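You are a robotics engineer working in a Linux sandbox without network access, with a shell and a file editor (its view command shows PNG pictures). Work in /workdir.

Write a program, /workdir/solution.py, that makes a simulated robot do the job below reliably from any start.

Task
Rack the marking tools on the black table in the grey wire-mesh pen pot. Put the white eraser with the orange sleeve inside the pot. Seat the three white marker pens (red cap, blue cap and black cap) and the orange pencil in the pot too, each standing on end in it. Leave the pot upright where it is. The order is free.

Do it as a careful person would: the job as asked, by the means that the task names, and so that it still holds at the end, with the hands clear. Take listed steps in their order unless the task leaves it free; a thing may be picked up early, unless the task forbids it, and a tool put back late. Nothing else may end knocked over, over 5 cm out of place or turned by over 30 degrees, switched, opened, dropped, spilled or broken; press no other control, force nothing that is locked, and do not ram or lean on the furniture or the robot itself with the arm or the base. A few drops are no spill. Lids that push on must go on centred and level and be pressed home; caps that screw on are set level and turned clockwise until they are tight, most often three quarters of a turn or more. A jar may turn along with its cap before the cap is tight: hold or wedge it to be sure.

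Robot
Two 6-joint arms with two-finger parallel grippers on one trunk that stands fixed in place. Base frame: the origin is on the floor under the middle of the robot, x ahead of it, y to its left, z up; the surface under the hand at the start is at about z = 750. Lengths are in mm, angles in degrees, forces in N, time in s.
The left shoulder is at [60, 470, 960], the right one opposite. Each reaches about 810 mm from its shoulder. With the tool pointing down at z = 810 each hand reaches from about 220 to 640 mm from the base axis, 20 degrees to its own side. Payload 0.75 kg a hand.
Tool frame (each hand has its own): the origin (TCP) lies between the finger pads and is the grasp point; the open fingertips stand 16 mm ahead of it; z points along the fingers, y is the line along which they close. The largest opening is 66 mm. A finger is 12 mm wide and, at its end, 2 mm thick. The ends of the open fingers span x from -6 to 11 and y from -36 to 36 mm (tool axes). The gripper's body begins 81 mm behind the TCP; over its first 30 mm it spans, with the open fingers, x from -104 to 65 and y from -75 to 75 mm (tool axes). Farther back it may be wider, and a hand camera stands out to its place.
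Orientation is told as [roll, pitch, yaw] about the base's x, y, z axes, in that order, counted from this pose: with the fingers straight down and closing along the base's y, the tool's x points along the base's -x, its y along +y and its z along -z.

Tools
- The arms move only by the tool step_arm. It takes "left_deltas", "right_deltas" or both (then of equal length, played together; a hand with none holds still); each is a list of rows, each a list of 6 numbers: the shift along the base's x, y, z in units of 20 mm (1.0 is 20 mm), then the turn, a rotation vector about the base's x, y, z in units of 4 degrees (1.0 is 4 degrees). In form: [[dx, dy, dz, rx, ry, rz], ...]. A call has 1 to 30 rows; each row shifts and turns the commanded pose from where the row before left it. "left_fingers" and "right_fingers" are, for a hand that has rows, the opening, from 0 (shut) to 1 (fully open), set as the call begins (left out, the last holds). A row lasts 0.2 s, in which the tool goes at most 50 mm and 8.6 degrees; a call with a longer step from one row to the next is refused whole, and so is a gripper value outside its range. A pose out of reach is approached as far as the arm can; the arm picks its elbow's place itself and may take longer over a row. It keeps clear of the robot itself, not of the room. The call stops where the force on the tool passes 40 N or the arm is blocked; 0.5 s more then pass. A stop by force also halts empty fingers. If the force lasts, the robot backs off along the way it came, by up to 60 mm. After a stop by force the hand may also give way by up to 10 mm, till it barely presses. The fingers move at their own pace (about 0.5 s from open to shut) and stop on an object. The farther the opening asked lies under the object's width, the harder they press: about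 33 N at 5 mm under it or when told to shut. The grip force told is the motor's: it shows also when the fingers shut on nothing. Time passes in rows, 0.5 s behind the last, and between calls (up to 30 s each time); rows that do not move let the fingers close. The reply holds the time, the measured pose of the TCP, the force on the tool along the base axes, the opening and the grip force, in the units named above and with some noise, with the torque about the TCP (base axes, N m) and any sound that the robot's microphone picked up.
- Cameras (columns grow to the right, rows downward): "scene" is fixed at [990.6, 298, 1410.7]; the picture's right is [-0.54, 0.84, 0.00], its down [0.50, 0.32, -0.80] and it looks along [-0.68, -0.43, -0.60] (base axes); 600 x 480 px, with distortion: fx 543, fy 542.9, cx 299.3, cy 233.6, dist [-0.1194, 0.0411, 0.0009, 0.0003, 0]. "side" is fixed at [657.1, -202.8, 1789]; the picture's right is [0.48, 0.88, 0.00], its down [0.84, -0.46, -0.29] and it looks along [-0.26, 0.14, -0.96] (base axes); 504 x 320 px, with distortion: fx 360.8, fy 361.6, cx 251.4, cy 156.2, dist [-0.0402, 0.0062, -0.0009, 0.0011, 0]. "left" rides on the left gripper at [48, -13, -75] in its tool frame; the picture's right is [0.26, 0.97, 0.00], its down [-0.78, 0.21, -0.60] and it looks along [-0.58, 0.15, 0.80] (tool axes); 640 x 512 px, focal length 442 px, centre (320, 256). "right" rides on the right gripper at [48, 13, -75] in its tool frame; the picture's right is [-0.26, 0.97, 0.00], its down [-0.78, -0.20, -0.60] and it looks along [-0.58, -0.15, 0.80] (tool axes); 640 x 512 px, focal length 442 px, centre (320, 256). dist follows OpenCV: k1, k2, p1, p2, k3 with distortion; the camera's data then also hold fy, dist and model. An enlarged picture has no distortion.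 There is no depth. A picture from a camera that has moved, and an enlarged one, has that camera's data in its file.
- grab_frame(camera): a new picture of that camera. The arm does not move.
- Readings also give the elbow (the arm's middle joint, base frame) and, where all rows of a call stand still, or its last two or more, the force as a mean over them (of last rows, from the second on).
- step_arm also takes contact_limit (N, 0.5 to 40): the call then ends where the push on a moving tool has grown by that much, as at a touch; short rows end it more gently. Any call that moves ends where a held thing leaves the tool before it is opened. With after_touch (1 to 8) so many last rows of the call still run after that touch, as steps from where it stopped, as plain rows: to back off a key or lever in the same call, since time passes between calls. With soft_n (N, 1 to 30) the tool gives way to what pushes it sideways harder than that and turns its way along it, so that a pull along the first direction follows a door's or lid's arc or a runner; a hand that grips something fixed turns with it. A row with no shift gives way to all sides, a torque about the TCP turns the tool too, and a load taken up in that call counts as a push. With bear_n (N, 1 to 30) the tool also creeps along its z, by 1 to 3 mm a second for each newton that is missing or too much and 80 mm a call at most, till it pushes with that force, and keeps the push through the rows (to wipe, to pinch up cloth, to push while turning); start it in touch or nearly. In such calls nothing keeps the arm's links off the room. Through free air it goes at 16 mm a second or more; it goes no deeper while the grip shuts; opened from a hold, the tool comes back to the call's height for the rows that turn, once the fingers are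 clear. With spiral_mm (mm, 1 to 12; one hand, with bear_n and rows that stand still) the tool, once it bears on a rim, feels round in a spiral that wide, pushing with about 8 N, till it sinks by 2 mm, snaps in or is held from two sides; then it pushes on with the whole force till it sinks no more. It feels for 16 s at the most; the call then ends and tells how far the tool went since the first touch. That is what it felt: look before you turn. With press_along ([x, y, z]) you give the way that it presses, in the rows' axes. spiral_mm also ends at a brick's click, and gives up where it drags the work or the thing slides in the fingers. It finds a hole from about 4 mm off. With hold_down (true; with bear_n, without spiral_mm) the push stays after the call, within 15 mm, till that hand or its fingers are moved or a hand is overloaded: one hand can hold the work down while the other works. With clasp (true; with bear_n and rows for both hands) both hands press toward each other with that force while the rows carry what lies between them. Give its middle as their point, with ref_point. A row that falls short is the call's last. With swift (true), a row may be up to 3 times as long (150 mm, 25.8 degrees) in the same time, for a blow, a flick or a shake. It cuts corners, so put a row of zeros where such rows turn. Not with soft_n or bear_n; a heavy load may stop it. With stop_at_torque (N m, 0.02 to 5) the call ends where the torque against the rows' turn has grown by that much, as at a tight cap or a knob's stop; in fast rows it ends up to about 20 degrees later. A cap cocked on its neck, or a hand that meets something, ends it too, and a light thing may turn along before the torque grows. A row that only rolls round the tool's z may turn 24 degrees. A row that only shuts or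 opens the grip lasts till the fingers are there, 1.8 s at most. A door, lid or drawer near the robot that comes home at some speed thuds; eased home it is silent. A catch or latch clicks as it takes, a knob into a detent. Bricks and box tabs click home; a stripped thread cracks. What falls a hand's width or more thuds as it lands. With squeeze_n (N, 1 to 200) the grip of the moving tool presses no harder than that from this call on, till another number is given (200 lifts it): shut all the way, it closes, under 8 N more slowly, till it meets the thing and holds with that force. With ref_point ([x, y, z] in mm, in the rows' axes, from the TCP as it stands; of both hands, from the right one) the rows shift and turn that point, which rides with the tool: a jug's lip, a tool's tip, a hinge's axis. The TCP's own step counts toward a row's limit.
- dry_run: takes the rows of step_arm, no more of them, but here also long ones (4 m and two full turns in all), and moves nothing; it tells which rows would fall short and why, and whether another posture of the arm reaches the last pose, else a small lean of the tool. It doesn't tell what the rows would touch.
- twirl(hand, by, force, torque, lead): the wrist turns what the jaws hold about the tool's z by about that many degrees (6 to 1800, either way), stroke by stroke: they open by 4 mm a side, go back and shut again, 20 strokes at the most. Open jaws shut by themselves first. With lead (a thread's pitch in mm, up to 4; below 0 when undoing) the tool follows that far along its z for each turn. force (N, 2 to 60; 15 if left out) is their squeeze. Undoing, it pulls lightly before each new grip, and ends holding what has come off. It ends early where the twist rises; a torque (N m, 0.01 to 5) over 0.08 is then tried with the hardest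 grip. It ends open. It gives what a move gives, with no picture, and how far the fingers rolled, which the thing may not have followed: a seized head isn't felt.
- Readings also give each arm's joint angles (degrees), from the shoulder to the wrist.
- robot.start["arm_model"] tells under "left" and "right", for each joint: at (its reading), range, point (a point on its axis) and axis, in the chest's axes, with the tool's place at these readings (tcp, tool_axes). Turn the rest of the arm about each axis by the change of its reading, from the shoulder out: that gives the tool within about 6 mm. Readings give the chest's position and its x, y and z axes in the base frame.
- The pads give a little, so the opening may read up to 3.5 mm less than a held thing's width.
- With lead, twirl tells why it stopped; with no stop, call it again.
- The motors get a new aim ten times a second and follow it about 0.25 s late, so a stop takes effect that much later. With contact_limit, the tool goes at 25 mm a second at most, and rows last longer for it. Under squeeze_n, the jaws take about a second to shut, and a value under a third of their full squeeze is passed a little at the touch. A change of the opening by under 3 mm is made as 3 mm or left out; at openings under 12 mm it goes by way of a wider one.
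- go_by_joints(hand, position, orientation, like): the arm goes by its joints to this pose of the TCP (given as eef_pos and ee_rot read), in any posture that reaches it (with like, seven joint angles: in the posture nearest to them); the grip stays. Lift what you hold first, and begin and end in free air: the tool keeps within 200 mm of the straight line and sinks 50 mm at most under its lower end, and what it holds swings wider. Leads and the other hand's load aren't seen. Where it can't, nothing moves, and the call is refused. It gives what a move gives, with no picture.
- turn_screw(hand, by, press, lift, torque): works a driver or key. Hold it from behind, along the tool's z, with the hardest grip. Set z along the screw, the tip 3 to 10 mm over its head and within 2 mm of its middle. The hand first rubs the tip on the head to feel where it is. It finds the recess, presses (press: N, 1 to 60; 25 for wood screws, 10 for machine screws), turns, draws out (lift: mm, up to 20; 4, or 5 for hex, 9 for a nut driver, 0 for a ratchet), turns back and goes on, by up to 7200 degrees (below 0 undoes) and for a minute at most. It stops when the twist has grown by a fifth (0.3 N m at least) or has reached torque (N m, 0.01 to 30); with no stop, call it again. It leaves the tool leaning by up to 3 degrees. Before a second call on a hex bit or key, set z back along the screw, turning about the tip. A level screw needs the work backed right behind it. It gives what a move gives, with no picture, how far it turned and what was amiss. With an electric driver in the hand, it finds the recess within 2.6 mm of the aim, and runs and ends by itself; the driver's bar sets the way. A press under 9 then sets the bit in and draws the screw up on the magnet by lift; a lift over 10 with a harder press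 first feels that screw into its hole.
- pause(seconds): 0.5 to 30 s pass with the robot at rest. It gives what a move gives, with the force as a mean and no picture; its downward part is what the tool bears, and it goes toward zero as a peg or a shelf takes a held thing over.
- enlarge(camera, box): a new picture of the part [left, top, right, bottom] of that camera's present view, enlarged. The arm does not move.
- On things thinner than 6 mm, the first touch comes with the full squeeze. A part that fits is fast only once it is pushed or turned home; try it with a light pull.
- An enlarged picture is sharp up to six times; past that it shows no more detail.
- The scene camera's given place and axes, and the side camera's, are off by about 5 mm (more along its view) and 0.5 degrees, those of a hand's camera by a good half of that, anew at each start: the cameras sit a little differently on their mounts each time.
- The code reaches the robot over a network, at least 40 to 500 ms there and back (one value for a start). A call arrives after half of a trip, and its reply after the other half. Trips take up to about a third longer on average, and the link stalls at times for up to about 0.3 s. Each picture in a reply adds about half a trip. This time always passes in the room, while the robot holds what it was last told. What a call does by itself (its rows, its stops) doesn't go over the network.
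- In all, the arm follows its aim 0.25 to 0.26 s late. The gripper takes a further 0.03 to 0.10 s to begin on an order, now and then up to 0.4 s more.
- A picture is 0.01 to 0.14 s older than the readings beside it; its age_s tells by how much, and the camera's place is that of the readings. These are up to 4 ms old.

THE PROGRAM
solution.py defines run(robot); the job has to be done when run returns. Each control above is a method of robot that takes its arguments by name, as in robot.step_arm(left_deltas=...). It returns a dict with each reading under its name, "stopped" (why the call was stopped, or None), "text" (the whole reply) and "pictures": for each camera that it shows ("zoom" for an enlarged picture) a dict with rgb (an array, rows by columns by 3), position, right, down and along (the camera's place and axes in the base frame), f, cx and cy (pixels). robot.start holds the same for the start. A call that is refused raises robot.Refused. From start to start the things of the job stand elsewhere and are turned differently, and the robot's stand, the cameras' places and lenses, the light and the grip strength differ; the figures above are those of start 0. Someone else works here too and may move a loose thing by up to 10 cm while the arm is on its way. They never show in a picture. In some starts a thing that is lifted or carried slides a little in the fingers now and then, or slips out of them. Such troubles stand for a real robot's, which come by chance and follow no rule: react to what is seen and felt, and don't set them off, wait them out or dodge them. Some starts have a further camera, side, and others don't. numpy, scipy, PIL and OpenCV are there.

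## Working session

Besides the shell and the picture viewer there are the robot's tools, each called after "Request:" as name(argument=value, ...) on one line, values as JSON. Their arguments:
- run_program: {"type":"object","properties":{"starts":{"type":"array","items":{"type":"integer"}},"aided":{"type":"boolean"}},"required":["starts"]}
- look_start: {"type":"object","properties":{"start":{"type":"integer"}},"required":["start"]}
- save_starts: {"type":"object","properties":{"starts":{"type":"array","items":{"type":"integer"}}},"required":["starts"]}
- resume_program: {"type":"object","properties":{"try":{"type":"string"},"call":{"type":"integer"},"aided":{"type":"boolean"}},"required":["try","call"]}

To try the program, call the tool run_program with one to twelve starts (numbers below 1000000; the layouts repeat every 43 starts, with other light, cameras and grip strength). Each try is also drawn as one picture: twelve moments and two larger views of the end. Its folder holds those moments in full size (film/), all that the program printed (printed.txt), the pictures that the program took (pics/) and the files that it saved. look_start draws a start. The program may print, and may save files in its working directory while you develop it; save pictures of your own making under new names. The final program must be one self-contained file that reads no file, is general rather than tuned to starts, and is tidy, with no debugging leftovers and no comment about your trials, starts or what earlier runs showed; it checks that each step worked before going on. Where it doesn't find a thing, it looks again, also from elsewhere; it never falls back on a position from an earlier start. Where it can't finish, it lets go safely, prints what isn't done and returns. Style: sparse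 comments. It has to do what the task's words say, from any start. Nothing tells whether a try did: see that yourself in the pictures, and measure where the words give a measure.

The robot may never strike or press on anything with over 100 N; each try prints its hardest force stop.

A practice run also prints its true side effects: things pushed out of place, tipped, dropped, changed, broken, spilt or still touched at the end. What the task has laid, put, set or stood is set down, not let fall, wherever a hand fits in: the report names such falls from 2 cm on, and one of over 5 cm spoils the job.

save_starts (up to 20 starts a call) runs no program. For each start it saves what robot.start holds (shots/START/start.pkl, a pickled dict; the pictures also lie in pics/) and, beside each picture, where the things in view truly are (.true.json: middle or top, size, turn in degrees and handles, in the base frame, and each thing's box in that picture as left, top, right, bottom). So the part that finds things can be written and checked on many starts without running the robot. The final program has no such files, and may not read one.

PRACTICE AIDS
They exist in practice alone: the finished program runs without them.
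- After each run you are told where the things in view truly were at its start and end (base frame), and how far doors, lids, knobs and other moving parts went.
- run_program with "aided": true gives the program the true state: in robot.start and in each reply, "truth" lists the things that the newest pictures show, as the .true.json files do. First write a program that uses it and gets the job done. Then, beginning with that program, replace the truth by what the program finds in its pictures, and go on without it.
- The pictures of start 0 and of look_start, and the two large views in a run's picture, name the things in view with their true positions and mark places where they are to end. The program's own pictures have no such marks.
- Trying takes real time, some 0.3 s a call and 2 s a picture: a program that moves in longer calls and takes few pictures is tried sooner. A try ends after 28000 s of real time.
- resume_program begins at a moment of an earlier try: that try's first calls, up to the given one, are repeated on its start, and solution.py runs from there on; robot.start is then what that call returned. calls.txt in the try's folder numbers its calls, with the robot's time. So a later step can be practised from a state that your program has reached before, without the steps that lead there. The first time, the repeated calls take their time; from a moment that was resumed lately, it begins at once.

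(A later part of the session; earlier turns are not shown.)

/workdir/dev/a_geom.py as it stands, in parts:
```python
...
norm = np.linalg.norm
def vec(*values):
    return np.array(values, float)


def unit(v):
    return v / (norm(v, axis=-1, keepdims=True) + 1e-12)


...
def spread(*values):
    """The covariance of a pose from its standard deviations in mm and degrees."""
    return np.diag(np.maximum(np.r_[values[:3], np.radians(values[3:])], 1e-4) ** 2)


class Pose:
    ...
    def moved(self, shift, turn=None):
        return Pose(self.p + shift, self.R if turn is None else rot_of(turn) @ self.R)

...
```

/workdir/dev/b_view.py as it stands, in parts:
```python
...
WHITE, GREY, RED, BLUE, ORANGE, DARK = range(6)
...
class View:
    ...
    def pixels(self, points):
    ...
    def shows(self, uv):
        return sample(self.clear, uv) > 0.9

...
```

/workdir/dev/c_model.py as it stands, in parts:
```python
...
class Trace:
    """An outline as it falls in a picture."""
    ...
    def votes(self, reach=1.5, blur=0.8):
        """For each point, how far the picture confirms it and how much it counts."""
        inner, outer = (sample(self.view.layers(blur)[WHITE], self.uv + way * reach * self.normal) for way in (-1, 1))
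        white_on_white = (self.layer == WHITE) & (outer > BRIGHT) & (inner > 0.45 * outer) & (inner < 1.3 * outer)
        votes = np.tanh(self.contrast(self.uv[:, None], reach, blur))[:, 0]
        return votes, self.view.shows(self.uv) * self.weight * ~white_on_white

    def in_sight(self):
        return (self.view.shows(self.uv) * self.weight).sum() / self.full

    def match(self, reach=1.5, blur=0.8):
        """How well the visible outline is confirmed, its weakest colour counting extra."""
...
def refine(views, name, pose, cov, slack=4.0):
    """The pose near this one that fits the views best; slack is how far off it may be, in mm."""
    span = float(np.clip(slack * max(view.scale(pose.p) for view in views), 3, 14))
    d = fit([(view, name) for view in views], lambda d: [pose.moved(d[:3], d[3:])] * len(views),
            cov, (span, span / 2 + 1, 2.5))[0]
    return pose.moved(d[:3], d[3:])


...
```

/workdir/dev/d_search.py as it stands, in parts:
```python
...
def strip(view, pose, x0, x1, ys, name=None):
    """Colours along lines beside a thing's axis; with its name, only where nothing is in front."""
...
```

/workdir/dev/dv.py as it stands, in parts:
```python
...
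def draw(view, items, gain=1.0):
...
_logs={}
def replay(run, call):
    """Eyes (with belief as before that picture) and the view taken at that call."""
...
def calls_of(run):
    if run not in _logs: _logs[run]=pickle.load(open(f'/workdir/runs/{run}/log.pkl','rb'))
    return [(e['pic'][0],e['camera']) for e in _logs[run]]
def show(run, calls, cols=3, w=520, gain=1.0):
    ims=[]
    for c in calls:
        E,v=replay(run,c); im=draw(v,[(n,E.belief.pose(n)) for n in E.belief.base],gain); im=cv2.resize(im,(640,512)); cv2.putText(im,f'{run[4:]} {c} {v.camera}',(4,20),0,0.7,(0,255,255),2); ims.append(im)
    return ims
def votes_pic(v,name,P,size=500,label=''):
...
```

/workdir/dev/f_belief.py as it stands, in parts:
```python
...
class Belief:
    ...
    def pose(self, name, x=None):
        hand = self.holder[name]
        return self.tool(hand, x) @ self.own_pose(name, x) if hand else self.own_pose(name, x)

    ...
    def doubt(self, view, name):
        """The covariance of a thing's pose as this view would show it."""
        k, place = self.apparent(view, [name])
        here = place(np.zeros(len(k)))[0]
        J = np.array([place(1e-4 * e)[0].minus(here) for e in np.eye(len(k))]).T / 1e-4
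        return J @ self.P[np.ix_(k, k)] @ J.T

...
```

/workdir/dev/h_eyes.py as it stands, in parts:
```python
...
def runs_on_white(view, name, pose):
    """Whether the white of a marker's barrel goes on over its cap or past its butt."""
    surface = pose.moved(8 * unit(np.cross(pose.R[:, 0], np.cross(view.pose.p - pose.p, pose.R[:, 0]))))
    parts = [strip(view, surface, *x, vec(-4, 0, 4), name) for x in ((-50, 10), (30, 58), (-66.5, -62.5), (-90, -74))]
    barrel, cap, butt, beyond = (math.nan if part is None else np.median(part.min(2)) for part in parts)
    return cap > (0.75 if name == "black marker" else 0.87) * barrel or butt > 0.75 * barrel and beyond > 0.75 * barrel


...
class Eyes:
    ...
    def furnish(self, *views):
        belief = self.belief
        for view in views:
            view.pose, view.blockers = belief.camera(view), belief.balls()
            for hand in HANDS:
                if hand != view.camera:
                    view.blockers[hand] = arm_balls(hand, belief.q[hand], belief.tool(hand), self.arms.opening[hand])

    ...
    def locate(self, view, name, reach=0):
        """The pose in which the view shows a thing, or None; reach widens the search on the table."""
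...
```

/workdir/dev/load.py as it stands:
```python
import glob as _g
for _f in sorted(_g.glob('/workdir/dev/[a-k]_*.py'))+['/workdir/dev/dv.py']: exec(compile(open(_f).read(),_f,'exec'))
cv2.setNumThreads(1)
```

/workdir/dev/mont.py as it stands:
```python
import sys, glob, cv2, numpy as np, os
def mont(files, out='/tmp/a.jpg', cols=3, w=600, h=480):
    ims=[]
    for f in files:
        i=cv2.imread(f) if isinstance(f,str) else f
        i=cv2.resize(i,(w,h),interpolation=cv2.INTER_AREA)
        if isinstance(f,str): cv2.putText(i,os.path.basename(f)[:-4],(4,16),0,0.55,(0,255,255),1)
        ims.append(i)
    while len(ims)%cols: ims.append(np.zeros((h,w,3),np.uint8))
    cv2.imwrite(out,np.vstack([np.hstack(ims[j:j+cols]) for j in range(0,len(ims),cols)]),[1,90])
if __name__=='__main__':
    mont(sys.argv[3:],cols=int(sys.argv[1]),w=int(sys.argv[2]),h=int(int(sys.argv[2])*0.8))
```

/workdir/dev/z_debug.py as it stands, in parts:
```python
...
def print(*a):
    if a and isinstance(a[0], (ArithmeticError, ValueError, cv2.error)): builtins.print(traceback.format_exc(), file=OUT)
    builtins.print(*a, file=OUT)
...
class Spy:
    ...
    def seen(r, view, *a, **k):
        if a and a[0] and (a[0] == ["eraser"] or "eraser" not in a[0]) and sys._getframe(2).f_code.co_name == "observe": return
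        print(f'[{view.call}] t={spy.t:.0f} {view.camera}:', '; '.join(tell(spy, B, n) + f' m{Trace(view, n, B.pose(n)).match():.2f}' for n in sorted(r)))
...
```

View /tmp/a.jpg

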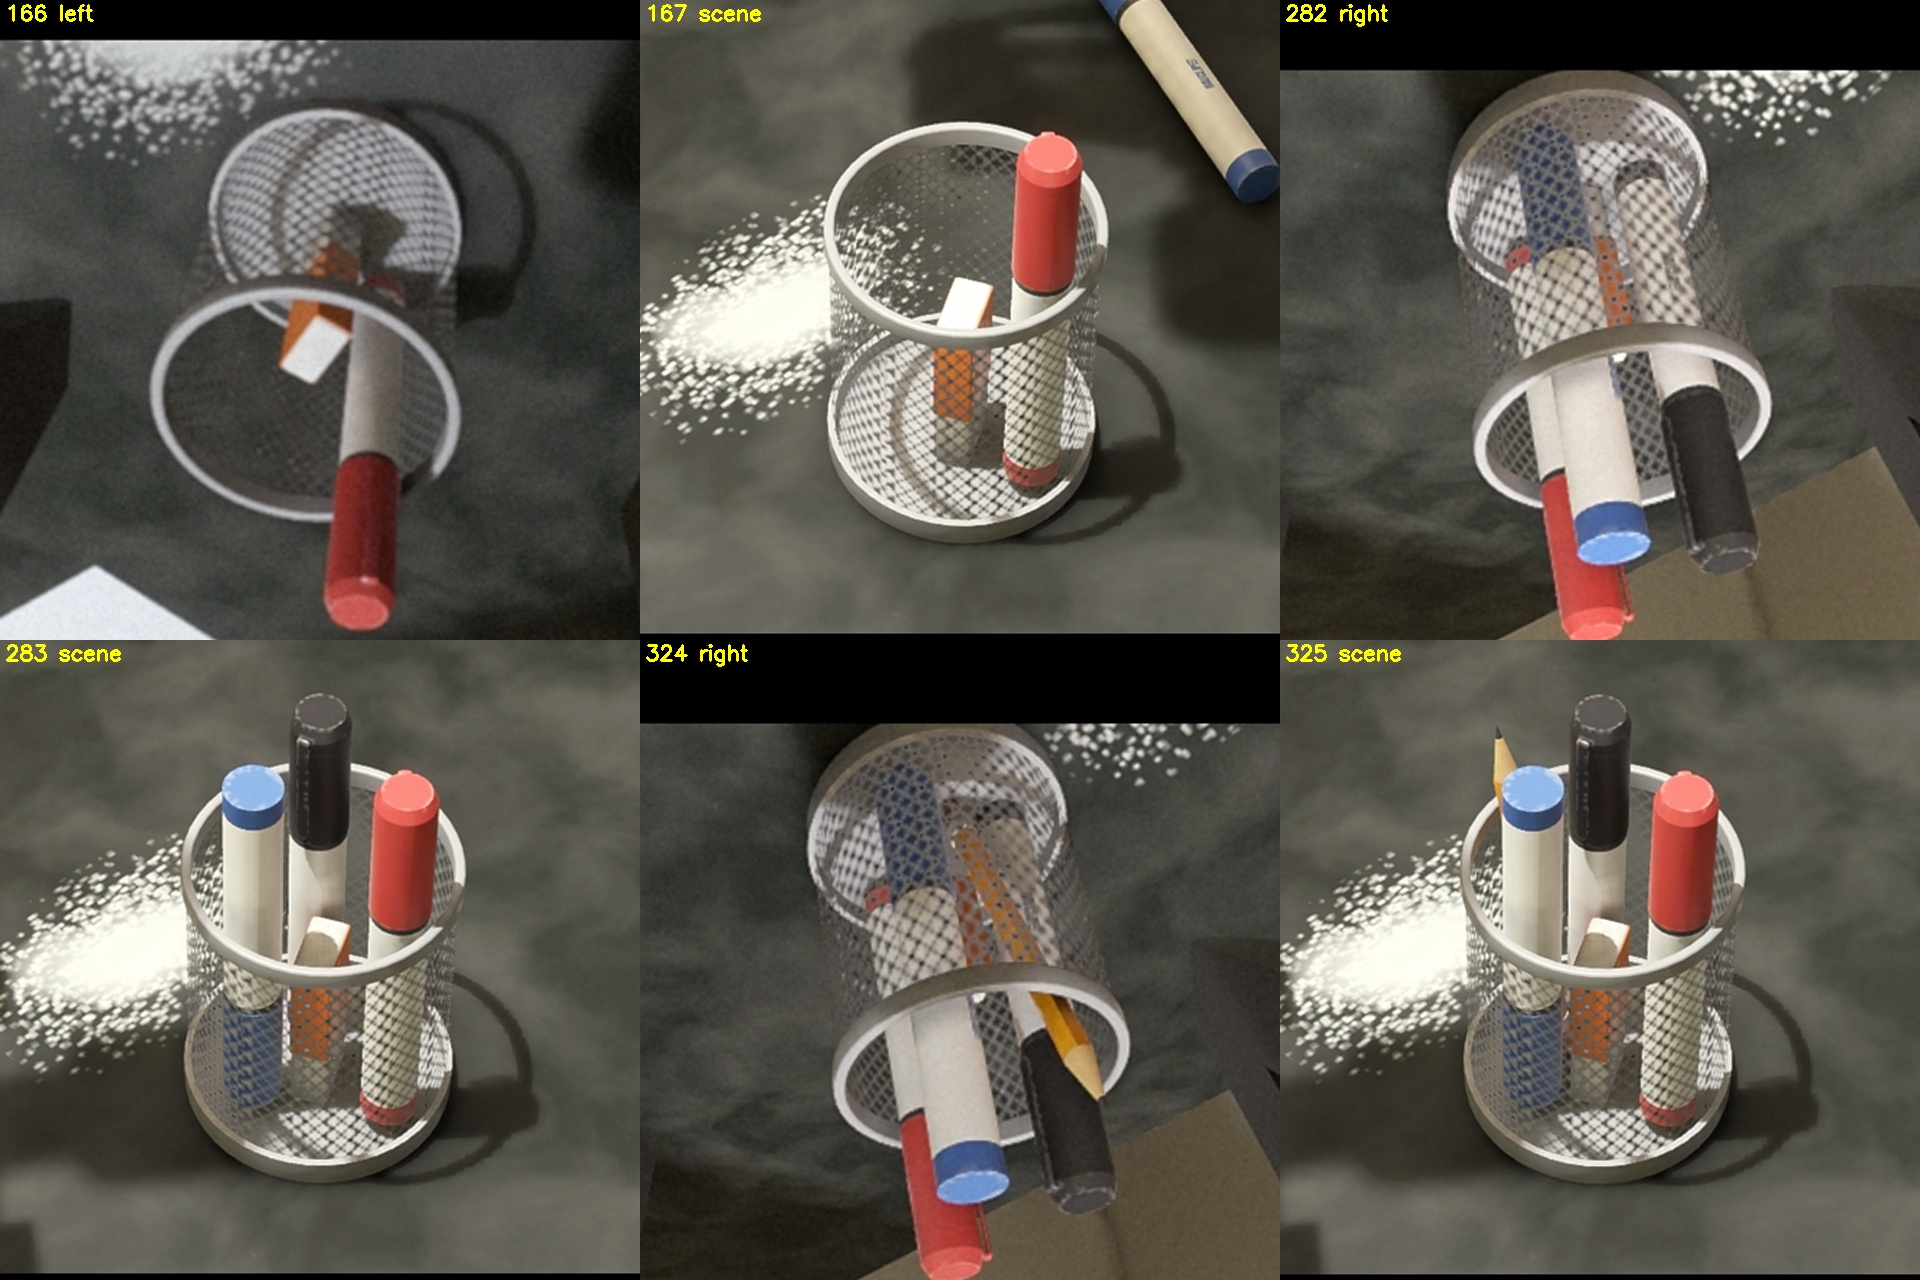

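```bash
cd /workdir/dev && cat dv.py | sed -n 1,70p | cut -c1-220; cat > t75.py <<'EOF'
exec(open('load.py').read())
run,name=sys.argv[1:3]; ims=[]
for c in map(int,sys.argv[3:]):
    E,v=replay(run,c); E.furnish(v)
    if name not in E.belief.base: continue
    p=E.locate(v,name)
    im=cv2.resize(draw(v,[(name,p)] if p else [],1.3),(640,512)); t=Trace(v,name,p) if p else None
    cv2.putText(im,f'{c} {v.camera} '+(f'm{t.match():.2f} sight {t.in_sight():.2f}' if p else 'none'),(4,20),0,0.7,(0,255,255),2); ims.append(im)
mont(ims,w=640,h=512)
EOF
python3 t75.py 034_start127929 "black marker" 79 168 247 250 252 266 270 281 283
```

```text
import pickle, json, glob, os, sys, time
np.set_printoptions(precision=1, suppress=True, linewidth=200)
def truth_things(tr, view=None):
    out=[]
    for t in tr:
        n={'pen pot':'pot','eraser':'eraser','orange pencil':'pencil','marker pen':'marker'}.get(t['name'])
        if n: out.append((n,t))
    return out
def start_truth(i):
    s=pickle.load(open(f'/workdir/shots/{i}/start.pkl','rb'))
    v=View(s['pictures']['scene'],'scene'); res={}
    for n,t in truth_things(json.load(open(f'/workdir/shots/{i}/pics/000_scene.true.json'))['things']):
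        x,y,_=t['centre']; yaw=rad(t['yaw'])
        if n=='marker':
            P=lying('red marker',x,y,yaw); P=P.moved(P.R[:,1]*-0.0)
            c=np.median(sample(v.rgb,v.pixels(P([[a,b,0] for a in range(30,60,4) for b in (-3,0,3)]))),0)
            res.setdefault('m',[]).append((c,P))
        else: res[n]=lying(n,x,y,yaw)
    m=res.pop('m'); m.sort(key=lambda a:a[0][0]-a[0][2])
    for n,(c,P) in zip(['blue marker','black marker','red marker'],m): res[n]=P
    return s,res
def draw(view, items, gain=1.0):
    im=np.clip(view.rgb[...,::-1]*gain,0,255).astype(np.uint8).copy()
    im[view.clear<0.5]=im[view.clear<0.5]//2+np.array([40,0,0],np.uint8)
    for it in items:
        name,pose=it[:2]; col=it[2] if len(it)>2 else (0,255,0)
        t=Trace(view,name,pose)
        for u in t.uv[t.weight>0]:
            if np.all(np.abs(u)<3000): cv2.circle(im,(int(round(u[0]*4)),int(round(u[1]*4))),4,col,-1,cv2.LINE_AA,2)
    return im
from mont import mont
def tool_pose(o,h): return Pose(o[h+'_eef_pos'], Rotation.from_euler('xyz',o[h+'_ee_rot'],degrees=True).as_matrix()@DOWN)
def deg6(d): return np.r_[d[:3],np.degrees(d[3:])]
def unplain(o):
    if isinstance(o,tuple) and o and o[0]=='pose': return Pose(o[1],o[2])
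    if isinstance(o,dict): return {k:unplain(v) for k,v in o.items()}
    return o
class Dummy: pass
_logs={}
def replay(run, call):
    """Eyes (with belief as before that picture) and the view taken at that call."""
    d=f'/workdir/runs/{run}'
    if run not in _logs: _logs[run]=pickle.load(open(d+'/log.pkl','rb'))
    e=[e for e in _logs[run] if e['pic'][0]==call][0]
    files=sorted((f for f in glob.glob(d+'/pics/*.png') if not os.path.basename(f).startswith('000_')),key=lambda f:int(os.path.basename(f).split('_')[0]))
    pic=dict(e['pic'][2]); pic['rgb']=cv2.imread(files[e['npic']-1])[...,::-1]
    B=Belief()
    for k,v in unplain(e['belief']).items(): setattr(B,k,copy.deepcopy(v))
    E=Eyes.__new__(Eyes); E.belief=B; E.arms=Dummy(); E.arms.opening=e['opening']; E.racked=list(e['racked']); E.facing=dict(e['facing']); E.ruled_out={n:[] for n in SHAPES}; E.fixed={}; E.sightings={n:[] for n in SHAPES
    v=View(pic,e['camera']); v.file=files[e['npic']-1]; v.truth=e['truth']; v.call=call
    E.furnish(v)
    if e['camera'] in HANDS: hide_fingers(v,B.tool(e['camera']),e['opening'][e['camera']])
    return E,v
import copy
def calls_of(run):
    if run not in _logs: _logs[run]=pickle.load(open(f'/workdir/runs/{run}/log.pkl','rb'))
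    return [(e['pic'][0],e['camera']) for e in _logs[run]]
def show(run, calls, cols=3, w=520, gain=1.0):
    ims=[]
    for c in calls:
        E,v=replay(run,c); im=draw(v,[(n,E.belief.pose(n)) for n in E.belief.base],gain); im=cv2.resize(im,(640,512)); cv2.putText(im,f'{run[4:]} {c} {v.camera}',(4,20),0,0.7,(0,255,255),2); ims.append(im)
    return ims
def votes_pic(v,name,P,size=500,label=''):
    t=Trace(v,name,P); votes,seen=t.votes(); H=size/2
    im=v.rgb[...,::-1].astype(np.uint8).copy(); c0=np.clip(t.uv,0,v.size).mean(0); h=min(max(np.ptp(t.uv,axis=0).max()*.8,30),400)
    M=np.array([[H/h,0,H-c0[0]*H/h],[0,H/h,H-c0[1]*H/h]]); im=cv2.warpAffine(im,M,(size,size))
    for u,a,s in zip(t.uv,votes,seen):
        q=M@np.r_[u,1]
        if np.abs(q).max()<3000: cv2.circle(im,(int(q[0]),int(q[1])),3,(255,0,0) if s==0 else (0,int(255*max(a,0)),int(255*min(1,1-a))),-1)
    cv2.putText(im,f'{label} {t.match():.2f}',(4,20),0,0.6,(0,255,255),2)
```

View /tmp/a.jpg

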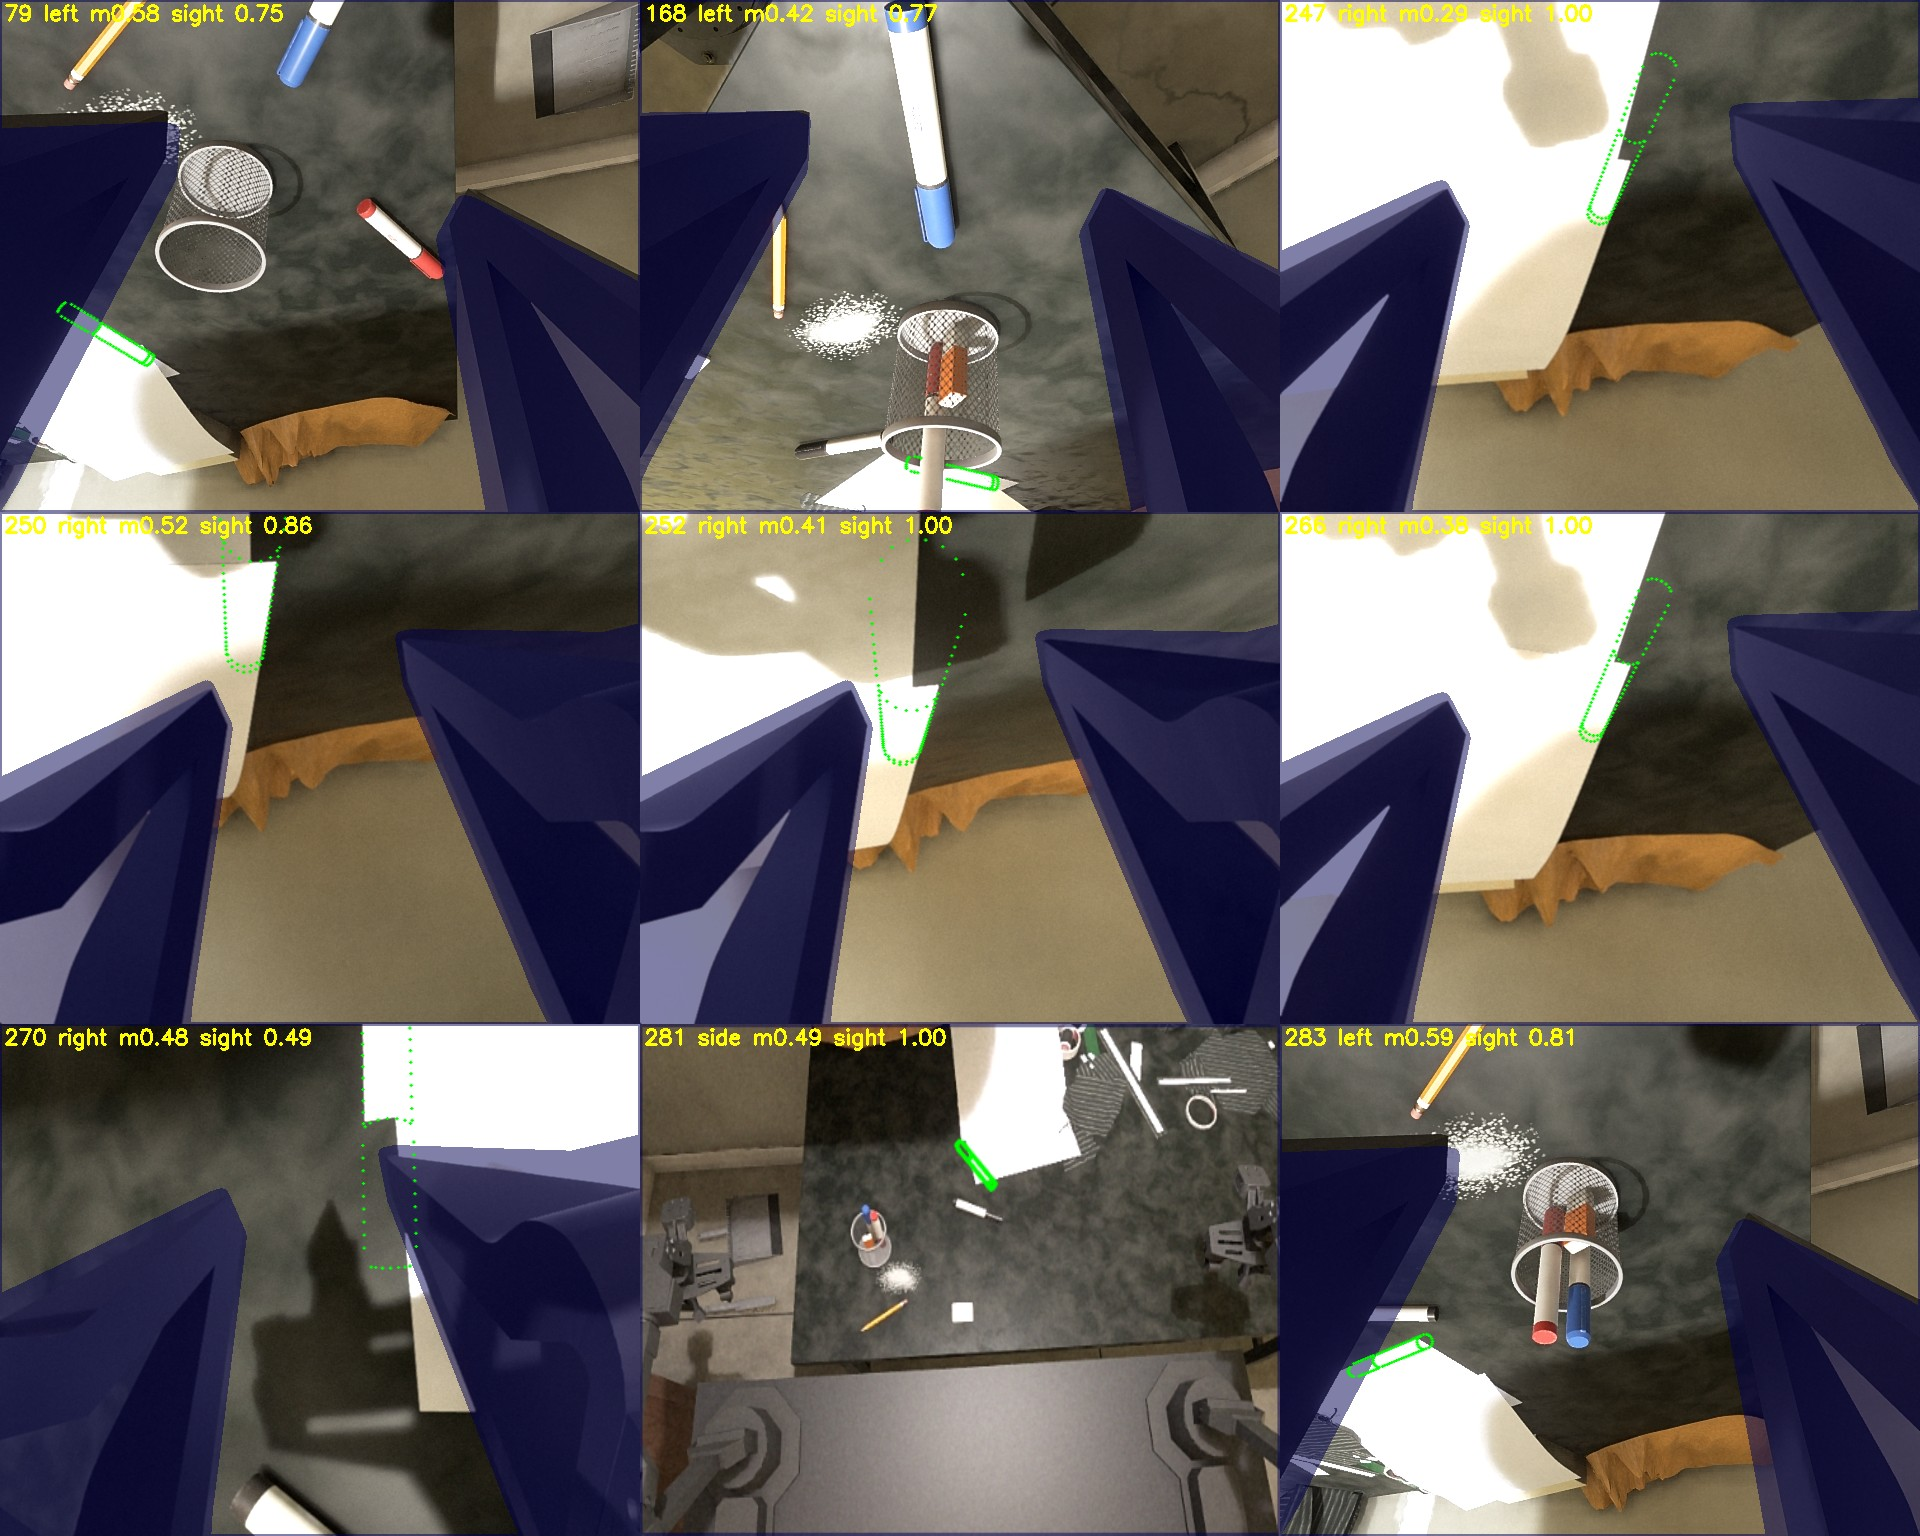

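```bash
cd /workdir/dev && grep -n "def strip" -A22 d_search.py; cat > t76.py <<'EOF'
exec(open('load.py').read())
part=int(sys.argv[1]); out=[]
def feats(v,n,pose):
    surface = pose.moved(8 * unit(np.cross(pose.R[:, 0], np.cross(v.pose.p - pose.p, pose.R[:, 0]))))
    parts = [strip(v, surface, *x, vec(-4, 0, 4), n) for x in ((-50, 10), (30, 58), (-66.5, -62.5), (-90, -74))]
    f=[math.nan if p is None else np.median(p.min(2)) for p in parts]
    px=norm(np.subtract(*v.pixels(surface([(-60,0,0),(-67.5,0,0)]))))
    t=Trace(v,n,pose); _,seen=t.votes(); k=(t.layer==WHITE)&(t.weight>0)&(v.shows(t.uv)>0.5)
    return dict(f=f,px=px,ww=np.mean(seen[k]==0) if k.any() else 0,m=t.match(),sight=t.in_sight(),rej=runs_on_white(v,n,pose))
runs=sorted(os.path.basename(r) for r in glob.glob('../runs/03[0134]_*'))
for run in runs[part::2]:
    for c,cam in calls_of(run)[::2]:
        E,v=replay(run,c); B=E.belief; n='black marker'
        if n not in B.base or B.holder[n] or n in E.racked: continue
        if Trace(v,n,B.pose(n)).in_sight()<.3: continue
        sig=math.sqrt(np.linalg.eigvalsh(B.doubt(v,n)[:3,:3])[-1])
        if sig>8: continue
        p=refine([v],n,B.pose(n),2*B.doubt(v,n)+spread(1,1,.5,.3,.3,.5),2*sig+2)
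        out.append(dict(run=run,c=c,cam=cam,p=p.p,**feats(v,n,p)))
    _logs.clear()
if part==0:
    for c in (79,168,247,250,252,266,270,276,281,283):
        E,v=replay('034_start127929',c); p=E.locate(v,'black marker')
        if p: print(c,{k:np.round(x,2) for k,x in feats(v,'black marker',p).items()})
pickle.dump(out,open(f'/tmp/bf{part}.pkl','wb'))
EOF
(python3 t76.py 0 & python3 t76.py 1; wait); python3 - <<'EOF'
import pickle,numpy as np
R=sum((pickle.load(open(f'/tmp/bf{i}.pkl','rb')) for i in (0,1)),[])
R=[r for r in R if r['m']>.3 and not(r['run'].endswith('127929') and r['p'][0]>560)]
print(len(R),'rej',sum(r['rej'] for r in R))
for lo,hi in((0,2),(2,3),(3,4),(4,6),(6,99)):
    v=np.array([r['f'][2]/r['f'][0] for r in R if lo<=r['px']<hi]); v=v[~np.isnan(v)]
    print(lo,hi,len(v),np.percentile(v,[50,90,97,99,100]).round(2) if len(v) else '')
print('ww',np.percentile([r['ww'] for r in R],[50,90,97,99,100]).round(2))
for r in R:
    if r['px']>3 and r['f'][2]>.7*r['f'][0] or r['ww']>.3: print(r['run'],r['c'],r['cam'],r['p'].round(),np.round(r['f']),'px %.1f ww %.2f m %.2f s %.2f'%(r['px'],r['ww'],r['m'],r['sight']))
EOF
```

```text
57:    def stripe(self, layer, x, length, width, beside, full):
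58-        out = np.maximum(self.box(layer, x, length, width, beside), self.box(layer, x, length, width, -beside))
59-        return np.minimum((self.box(layer, x, length, width) - out) / full, 1)
60-
61-    def likeness(self, name):
62-        box, stripe = self.box, self.stripe
63-        if name == "pencil":
64-            parts = [stripe(ORANGE, x, 22, 2, 10, 0.6) for x in (-37, -12, 12, 37)]
65-            beyond = np.maximum(box(ORANGE, 70, 12, 2), box(ORANGE, -62, 12, 2))
66-            score = 0.5 * np.min(parts, 0) + 0.5 * np.mean(parts, 0) - 0.2 * beyond
67-        else:
68-            barrel = np.sort([stripe(WHITE, x, 24, 6, 18, 0.7) for x in (-45, -20, 4)], 0)
69-            steps = [box(WHITE, on, 14, 6) - box(WHITE, off, 14, 6) for on, off in ((8, 30), (-49, -69))]
70-            score = 0.3 * barrel[0] + 0.18 * barrel[1] + 0.12 * barrel[2] + 0.4 * np.minimum(np.min(steps, 0), 1)
71-            cap = stripe(CAPS[name], 44, 38, 6, 18, 1.0 if name == "black marker" else 0.5)
72-            on_paper = np.min([box(WHITE, x, 24, 6) for x in (-45, -20, 4)], 0) - math.log(BRIGHT)
73-            score = np.maximum(score, 0.7 * np.minimum(cap, 4 * on_paper))
74-            if name == "black marker":
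75-                tints = [stripe(layer, x, 34, 6, 18, 0.4) for layer in (RED, BLUE) for x in (44, -85)]
76-                score -= 0.5 * np.maximum(np.max(tints, 0), 0)
77-            else:
78-                score = np.minimum(0.5 * (score + cap), 2 * cap)
79-        return cv2.warpAffine(score, self.warp, self.size, flags=cv2.WARP_INVERSE_MAP | cv2.INTER_LINEAR)
--
141:def strip(view, pose, x0, x1, ys, name=None):
142-    """Colours along lines beside a thing's axis; with its name, only where nothing is in front."""
143-    side = unit(np.cross(pose.R[:, 0], pose.p - view.pose.p))
144-    points = pose.p + np.linspace(x0, x1, 12)[None, :, None] * pose.R[:, 0] + ys[:, None, None] * side
145-    uv = view.pixels(points)
146-    seen = view.shows(uv).all(0) & (not name or ~view.blocked(points.mean(0), name))
147-    return sample(view.rgb, uv)[:, seen] if seen.sum() > 5 else None
148-
149-
150-def right_way_round(view, name, pose):
151-    """Positive as far as the view speaks for this pose rather than its twin."""
152-    marks = []
153-    for option in (pose, twin(name, pose)):
154-        if name == "pencil":
155-            ends = [strip(view, option, *x, np.linspace(-1.5, 1.5, 3), name) for x in ((46, 55), (-56, -49))]
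156-            if any(end is None for end in ends):
157-                return 0.0
158-            warmth = [(end[..., 0] - end[..., 2]).mean() / (end.mean() + 25) for end in ends]
159-            marks.append(4 * (warmth[0] - warmth[1]))
160-        else:
161-            cap = strip(view, option, 30, 60, np.arange(-13, 13.1, 1), name)
162-            if cap is None:
163-                return 0.0Traceback (most recent call last):
    return bound(*args, **kwds)
numpy._core._exceptions._UFuncOutputCastingError: Cannot cast ufunc 'multiply' output from dtype('float64') to dtype('bool') with casting rule 'same_kind'

During handling of the above exception, another exception occurred:

Traceback (most recent call last):
  File "/workdir/dev/t76.py", line 24, in <module>
    if p: print(c,{k:np.round(x,2) for k,x in feats(v,'black marker',p).items()})
                     ~~~~~~~~^^^^^
numpy._core._exceptions._UFuncOutputCastingError: Cannot cast ufunc 'multiply' output from dtype('float64') to dtype('bool') with casting rule 'same_kind'
Traceback (most recent call last):
  File "<stdin>", line 2, in <module>
  File "<stdin>", line 2, in <genexpr>
FileNotFoundError: [Errno 2] No such file or directory: '/tmp/bf0.pkl'
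```

```bash
cd /workdir/dev && sed -i "s/np.round(x,2) for k,x in feats/np.round(np.array(x,float),2).tolist() for k,x in feats/" t76.py && python3 t76.py 0; cat > t77.py <<'EOF'
import pickle,numpy as np
R=sum((pickle.load(open(f'/tmp/bf{i}.pkl','rb')) for i in (0,1)),[])
R=[r for r in R if r['m']>.3 and not(r['run'].endswith('127929') and r['p'][0]>560)]
print(len(R),'rej',sum(r['rej'] for r in R))
for lo,hi in((0,2),(2,3),(3,4),(4,6),(6,99)):
    v=np.array([r['f'][2]/r['f'][0] for r in R if lo<=r['px']<hi]); v=v[~np.isnan(v)]
    print(lo,hi,len(v),np.percentile(v,[50,90,97,99,100]).round(2) if len(v) else '')
print('ww',np.percentile([r['ww'] for r in R],[50,90,97,99,100]).round(2))
for r in R:
    if r['px']>3 and r['f'][2]>.7*r['f'][0] or r['ww']>.3: print(r['run'],r['c'],r['cam'],r['p'].round(),np.round(r['f']),'px %.1f ww %.2f m %.2f s %.2f'%(r['px'],r['ww'],r['m'],r['sight']))
EOF
python3 t77.py
```

```text
79 {'f': [209.06, nan, 202.15, 138.91], 'px': 5.08, 'ww': 0.57, 'm': 0.58, 'sight': 0.75, 'rej': 0.0}
168 {'f': [245.75, nan, 161.16, 144.51], 'px': 4.61, 'ww': 0.57, 'm': 0.42, 'sight': 0.77, 'rej': 0.0}
247 {'f': [241.93, 53.59, 159.29, 138.84], 'px': 6.21, 'ww': 0.52, 'm': 0.29, 'sight': 1.0, 'rej': 0.0}
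250 {'f': [219.04, nan, 122.87, 120.0], 'px': 6.13, 'ww': 0.54, 'm': 0.52, 'sight': 0.86, 'rej': 0.0}
252 {'f': [229.27, 137.18, 161.04, 154.98], 'px': 2.97, 'ww': 0.6, 'm': 0.41, 'sight': 1.0, 'rej': 0.0}
266 {'f': [247.87, 54.05, 147.57, 143.75], 'px': 6.07, 'ww': 0.5, 'm': 0.38, 'sight': 1.0, 'rej': 0.0}
270 {'f': [nan, nan, nan, nan], 'px': 19.39, 'ww': 0.48, 'm': 0.48, 'sight': 0.49, 'rej': 0.0}
276 {'f': [236.59, 52.86, 137.2, 135.01], 'px': 6.29, 'ww': 0.52, 'm': 0.47, 'sight': 1.0, 'rej': 0.0}
281 {'f': [225.81, 54.81, 58.26, 59.53], 'px': 2.16, 'ww': 0.58, 'm': 0.49, 'sight': 1.0, 'rej': 0.0}
283 {'f': [209.27, nan, 211.25, 65.03], 'px': 4.84, 'ww': 0.63, 'm': 0.59, 'sight': 0.81, 'rej': 0.0}
547 rej 4
0 2 7 [0.38 0.54 0.57 0.58 0.59]
2 3 24 [0.32 0.41 0.46 0.46 0.47]
3 4 24 [0.39 0.49 0.59 0.72 0.78]
4 6 49 [0.37 0.5  0.99 1.25 1.38]
6 99 280 [0.33 0.47 0.6  0.79 1.21]
ww [0.   0.04 0.16 0.36 0.66]
030_start739471 183 left [ 505. -442.  759.] [139.  66. 168.  55.] px 6.8 ww 0.35 m 0.35 s 0.77
031_start658529 157 left [ 373. -295.  759.] [253.  94.  91.  54.] px 3.1 ww 0.50 m 0.59 s 1.00
033_start105592 168 left [ 372. -298.  758.] [230.  67.  59.  43.] px 3.2 ww 0.36 m 0.70 s 1.00
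033_start756685 165 left [ 418. -250.  758.] [54. 74. 75. 74.] px 4.8 ww 0.04 m 0.41 s 0.96
033_start843119 97 side [389. 156. 759.] [186.  nan  65.  71.] px 7.7 ww 0.66 m 0.40 s 0.80
033_start843119 137 side [389. 156. 759.] [189.  nan  72.  78.] px 7.6 ww 0.66 m 0.36 s 0.61
031_start579870 112 left [ 460. -130.  759.] [214.  70. 175.  74.] px 5.8 ww 0.16 m 0.62 s 1.00
033_start286275 180 left [ 457. -189.  759.] [ nan  nan  60. 142.] px 5.3 ww 0.36 m 0.71 s 0.41
033_start322168 225 right [435. -60. 759.] [240.  36. 188. 246.] px 3.4 ww 0.16 m 0.65 s 1.00
034_start116072 96 left [ 459. -126.  759.] [172.  61. 192.  66.] px 5.9 ww 0.10 m 0.63 s 1.00
034_start762313 208 left [361. -71. 758.] [204.  82. 120. 136.] px 1.5 ww 0.44 m 0.56 s 1.00
034_start817148 84 scene [ 422. -212.  759.] [116.  50. 123.  52.] px 14.6 ww 0.24 m 0.55 s 1.00
034_start817148 206 scene [ 423. -213.  759.] [202.  84. 146.  95.] px 10.4 ww 0.25 m 0.59 s 0.91
034_start817148 228 scene [ 423. -213.  759.] [113.  51. 122.  49.] px 14.5 ww 0.17 m 0.51 s 0.84
```

```bash
cd /workdir/dev && sed -n 182,215p c_model.py; cat > t78.py <<'EOF'
exec(open('load.py').read())
n='black marker'; ims=[]
def f(v,p,l):
    t=Trace(v,n,p); votes,seen=t.votes(); k=t.layer==DARK; x=t.points[:,0]
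    g=lambda m:(round(float((votes*seen)[m].sum()/max(seen[m].sum(),1e-6)),2),round(float(seen[m].sum()),1))
    print(l,'m %.2f'%t.match(),'dark',g(k),'cap',g(k&(x>0)),'butt',g(k&(x<0)),'rings',g(~k&((x<-58)|(x>17))),'sides',g(~k&(x>-58)&(x<17)))
    ims.append(votes_pic(v,n,p,400,l))
for c in (79,168,247,250,252,266,270,276,281,283):
    E,v=replay('034_start127929',c); p=E.locate(v,n); f(v,p,f'F{c}')
for run,c in (('030_start739471',183),('031_start658529',157),('033_start105592',168),('033_start843119',97),('033_start843119',137),('033_start286275',180),('034_start762313',208),('034_start817148',84)):
    E,v=replay(run,c); B=E.belief; p=refine([v],n,B.pose(n),2*B.doubt(v,n)+spread(1,1,.5,.3,.3,.5),8); f(v,p,f'T{c}')
mont(ims,cols=6,w=320,h=320)
EOF
python3 t78.py
```

```text
    def votes(self, reach=1.5, blur=0.8):
        """For each point, how far the picture confirms it and how much it counts."""
        inner, outer = (sample(self.view.layers(blur)[WHITE], self.uv + way * reach * self.normal) for way in (-1, 1))
        white_on_white = (self.layer == WHITE) & (outer > BRIGHT) & (inner > 0.45 * outer) & (inner < 1.3 * outer)
        votes = np.tanh(self.contrast(self.uv[:, None], reach, blur))[:, 0]
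        return votes, self.view.shows(self.uv) * self.weight * ~white_on_white

    def in_sight(self):
        return (self.view.shows(self.uv) * self.weight).sum() / self.full

    def match(self, reach=1.5, blur=0.8):
        """How well the visible outline is confirmed, its weakest colour counting extra."""
        votes, seen = self.votes(reach, blur)
        parts = [self.layer == layer for layer in np.unique(self.layer) if layer not in (DARK, GREY)]
        parts = [votes[k] @ seen[k] / seen[k].sum() for k in parts if seen[k].sum() > 5]
        whole = votes @ seen / max(seen.sum(), 0.3 * self.full)
        told = seen.sum() / max(self.in_sight() * self.full, 1)
        return (0.6 * whole + 0.4 * min(parts + [whole])) * (0.65 + 0.35 * told)

    def edges(self, span):
        """Nearest fitting edges within span pixels: model points, picture places, normals, weights."""
        t = np.arange(-span, span + 0.1, 0.5)
        uv = self.uv[:, None] + t[None, :, None] * self.normal[:, None]
        raw = self.contrast(uv, 1.5, 0.8)
        seen = self.view.shows(uv)
        best = np.argmax(np.minimum(raw, 1 + 0.1 * raw) * seen * np.exp(-0.5 * (t / span) ** 2), 1)
        rows = np.arange(len(raw))
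        for _ in range(3):
            best = np.clip(best, 1, len(t) - 2)
            best = best + np.argmax(np.stack([raw[rows, best + i] for i in (-1, 0, 1)]), 0) - 1
        ok = (best > 0) & (best < len(t) - 1)
        best = np.clip(best, 1, len(t) - 2)
        a, b, c = (raw[rows, best + i] for i in (-1, 0, 1))
        offset = t[best] + 0.5 * np.clip(0.5 * (a - c) / np.minimum(a - 2 * b + c, -1e-6), -1, 1)
F79 m 0.58 dark (-0.42, 4.4) cap (0.0, 0.0) butt (-0.42, 4.4) rings (0.96, 2.0) sides (0.97, 17.0)
F168 m 0.42 dark (-0.06, 9.6) cap (0.17, 5.2) butt (-0.33, 4.4) rings (0.97, 1.0) sides (0.81, 16.0)
F247 m 0.29 dark (0.05, 14.4) cap (0.19, 10.0) butt (-0.27, 4.4) rings (0.3, 6.0) sides (0.58, 18.0)
F250 m 0.52 dark (-0.22, 5.6) cap (0.01, 1.2) butt (-0.28, 4.4) rings (0.66, 5.0) sides (0.88, 18.0)
F252 m 0.41 dark (-0.08, 14.4) cap (0.01, 10.0) butt (-0.29, 4.4) rings (-0.02, 2.0) sides (1.0, 18.0)
F266 m 0.38 dark (0.09, 14.4) cap (0.23, 10.0) butt (-0.23, 4.4) rings (0.56, 7.0) sides (0.68, 18.0)
F270 m 0.48 dark (0.01, 6.8) cap (0.01, 6.8) butt (0.0, 0.0) rings (0.73, 4.0) sides (0.89, 9.0)
F276 m 0.47 dark (-0.04, 14.4) cap (0.06, 10.0) butt (-0.26, 4.4) rings (0.75, 6.0) sides (0.94, 18.0)
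F281 m 0.49 dark (0.2, 14.4) cap (0.21, 10.0) butt (0.18, 4.4) rings (0.84, 11.0) sides (0.84, 10.0)
F283 m 0.59 dark (0.07, 6.4) cap (-0.01, 2.0) butt (0.1, 4.4) rings (0.0, 0.0) sides (0.98, 17.0)
T183 m 0.35 dark (-0.04, 12.8) cap (-0.02, 8.4) butt (-0.07, 4.4) rings (0.59, 3.0) sides (0.62, 21.0)
T157 m 0.59 dark (0.77, 14.4) cap (0.7, 10.0) butt (0.91, 4.4) rings (0.9, 11.0) sides (0.47, 14.0)
T168 m 0.70 dark (0.82, 14.4) cap (0.78, 10.0) butt (0.91, 4.4) rings (0.86, 13.0) sides (0.71, 19.0)
T97 m 0.41 dark (-0.07, 4.4) cap (0.0, 0.0) butt (-0.07, 4.4) rings (0.5, 7.0) sides (0.81, 9.0)
T137 m 0.36 dark (-0.03, 4.4) cap (0.0, 0.0) butt (-0.03, 4.4) rings (0.58, 5.0) sides (0.85, 7.0)
T180 m 0.71 dark (0.74, 4.4) cap (0.0, 0.0) butt (0.74, 4.4) rings (0.89, 6.0) sides (0.84, 8.0)
T208 m 0.56 dark (0.59, 14.4) cap (0.85, 10.0) butt (-0.0, 4.4) rings (0.85, 11.0) sides (0.54, 17.0)
T84 m 0.55 dark (-0.22, 14.4) cap (-0.38, 10.0) butt (0.15, 4.4) rings (0.94, 12.0) sides (0.88, 26.0)
```

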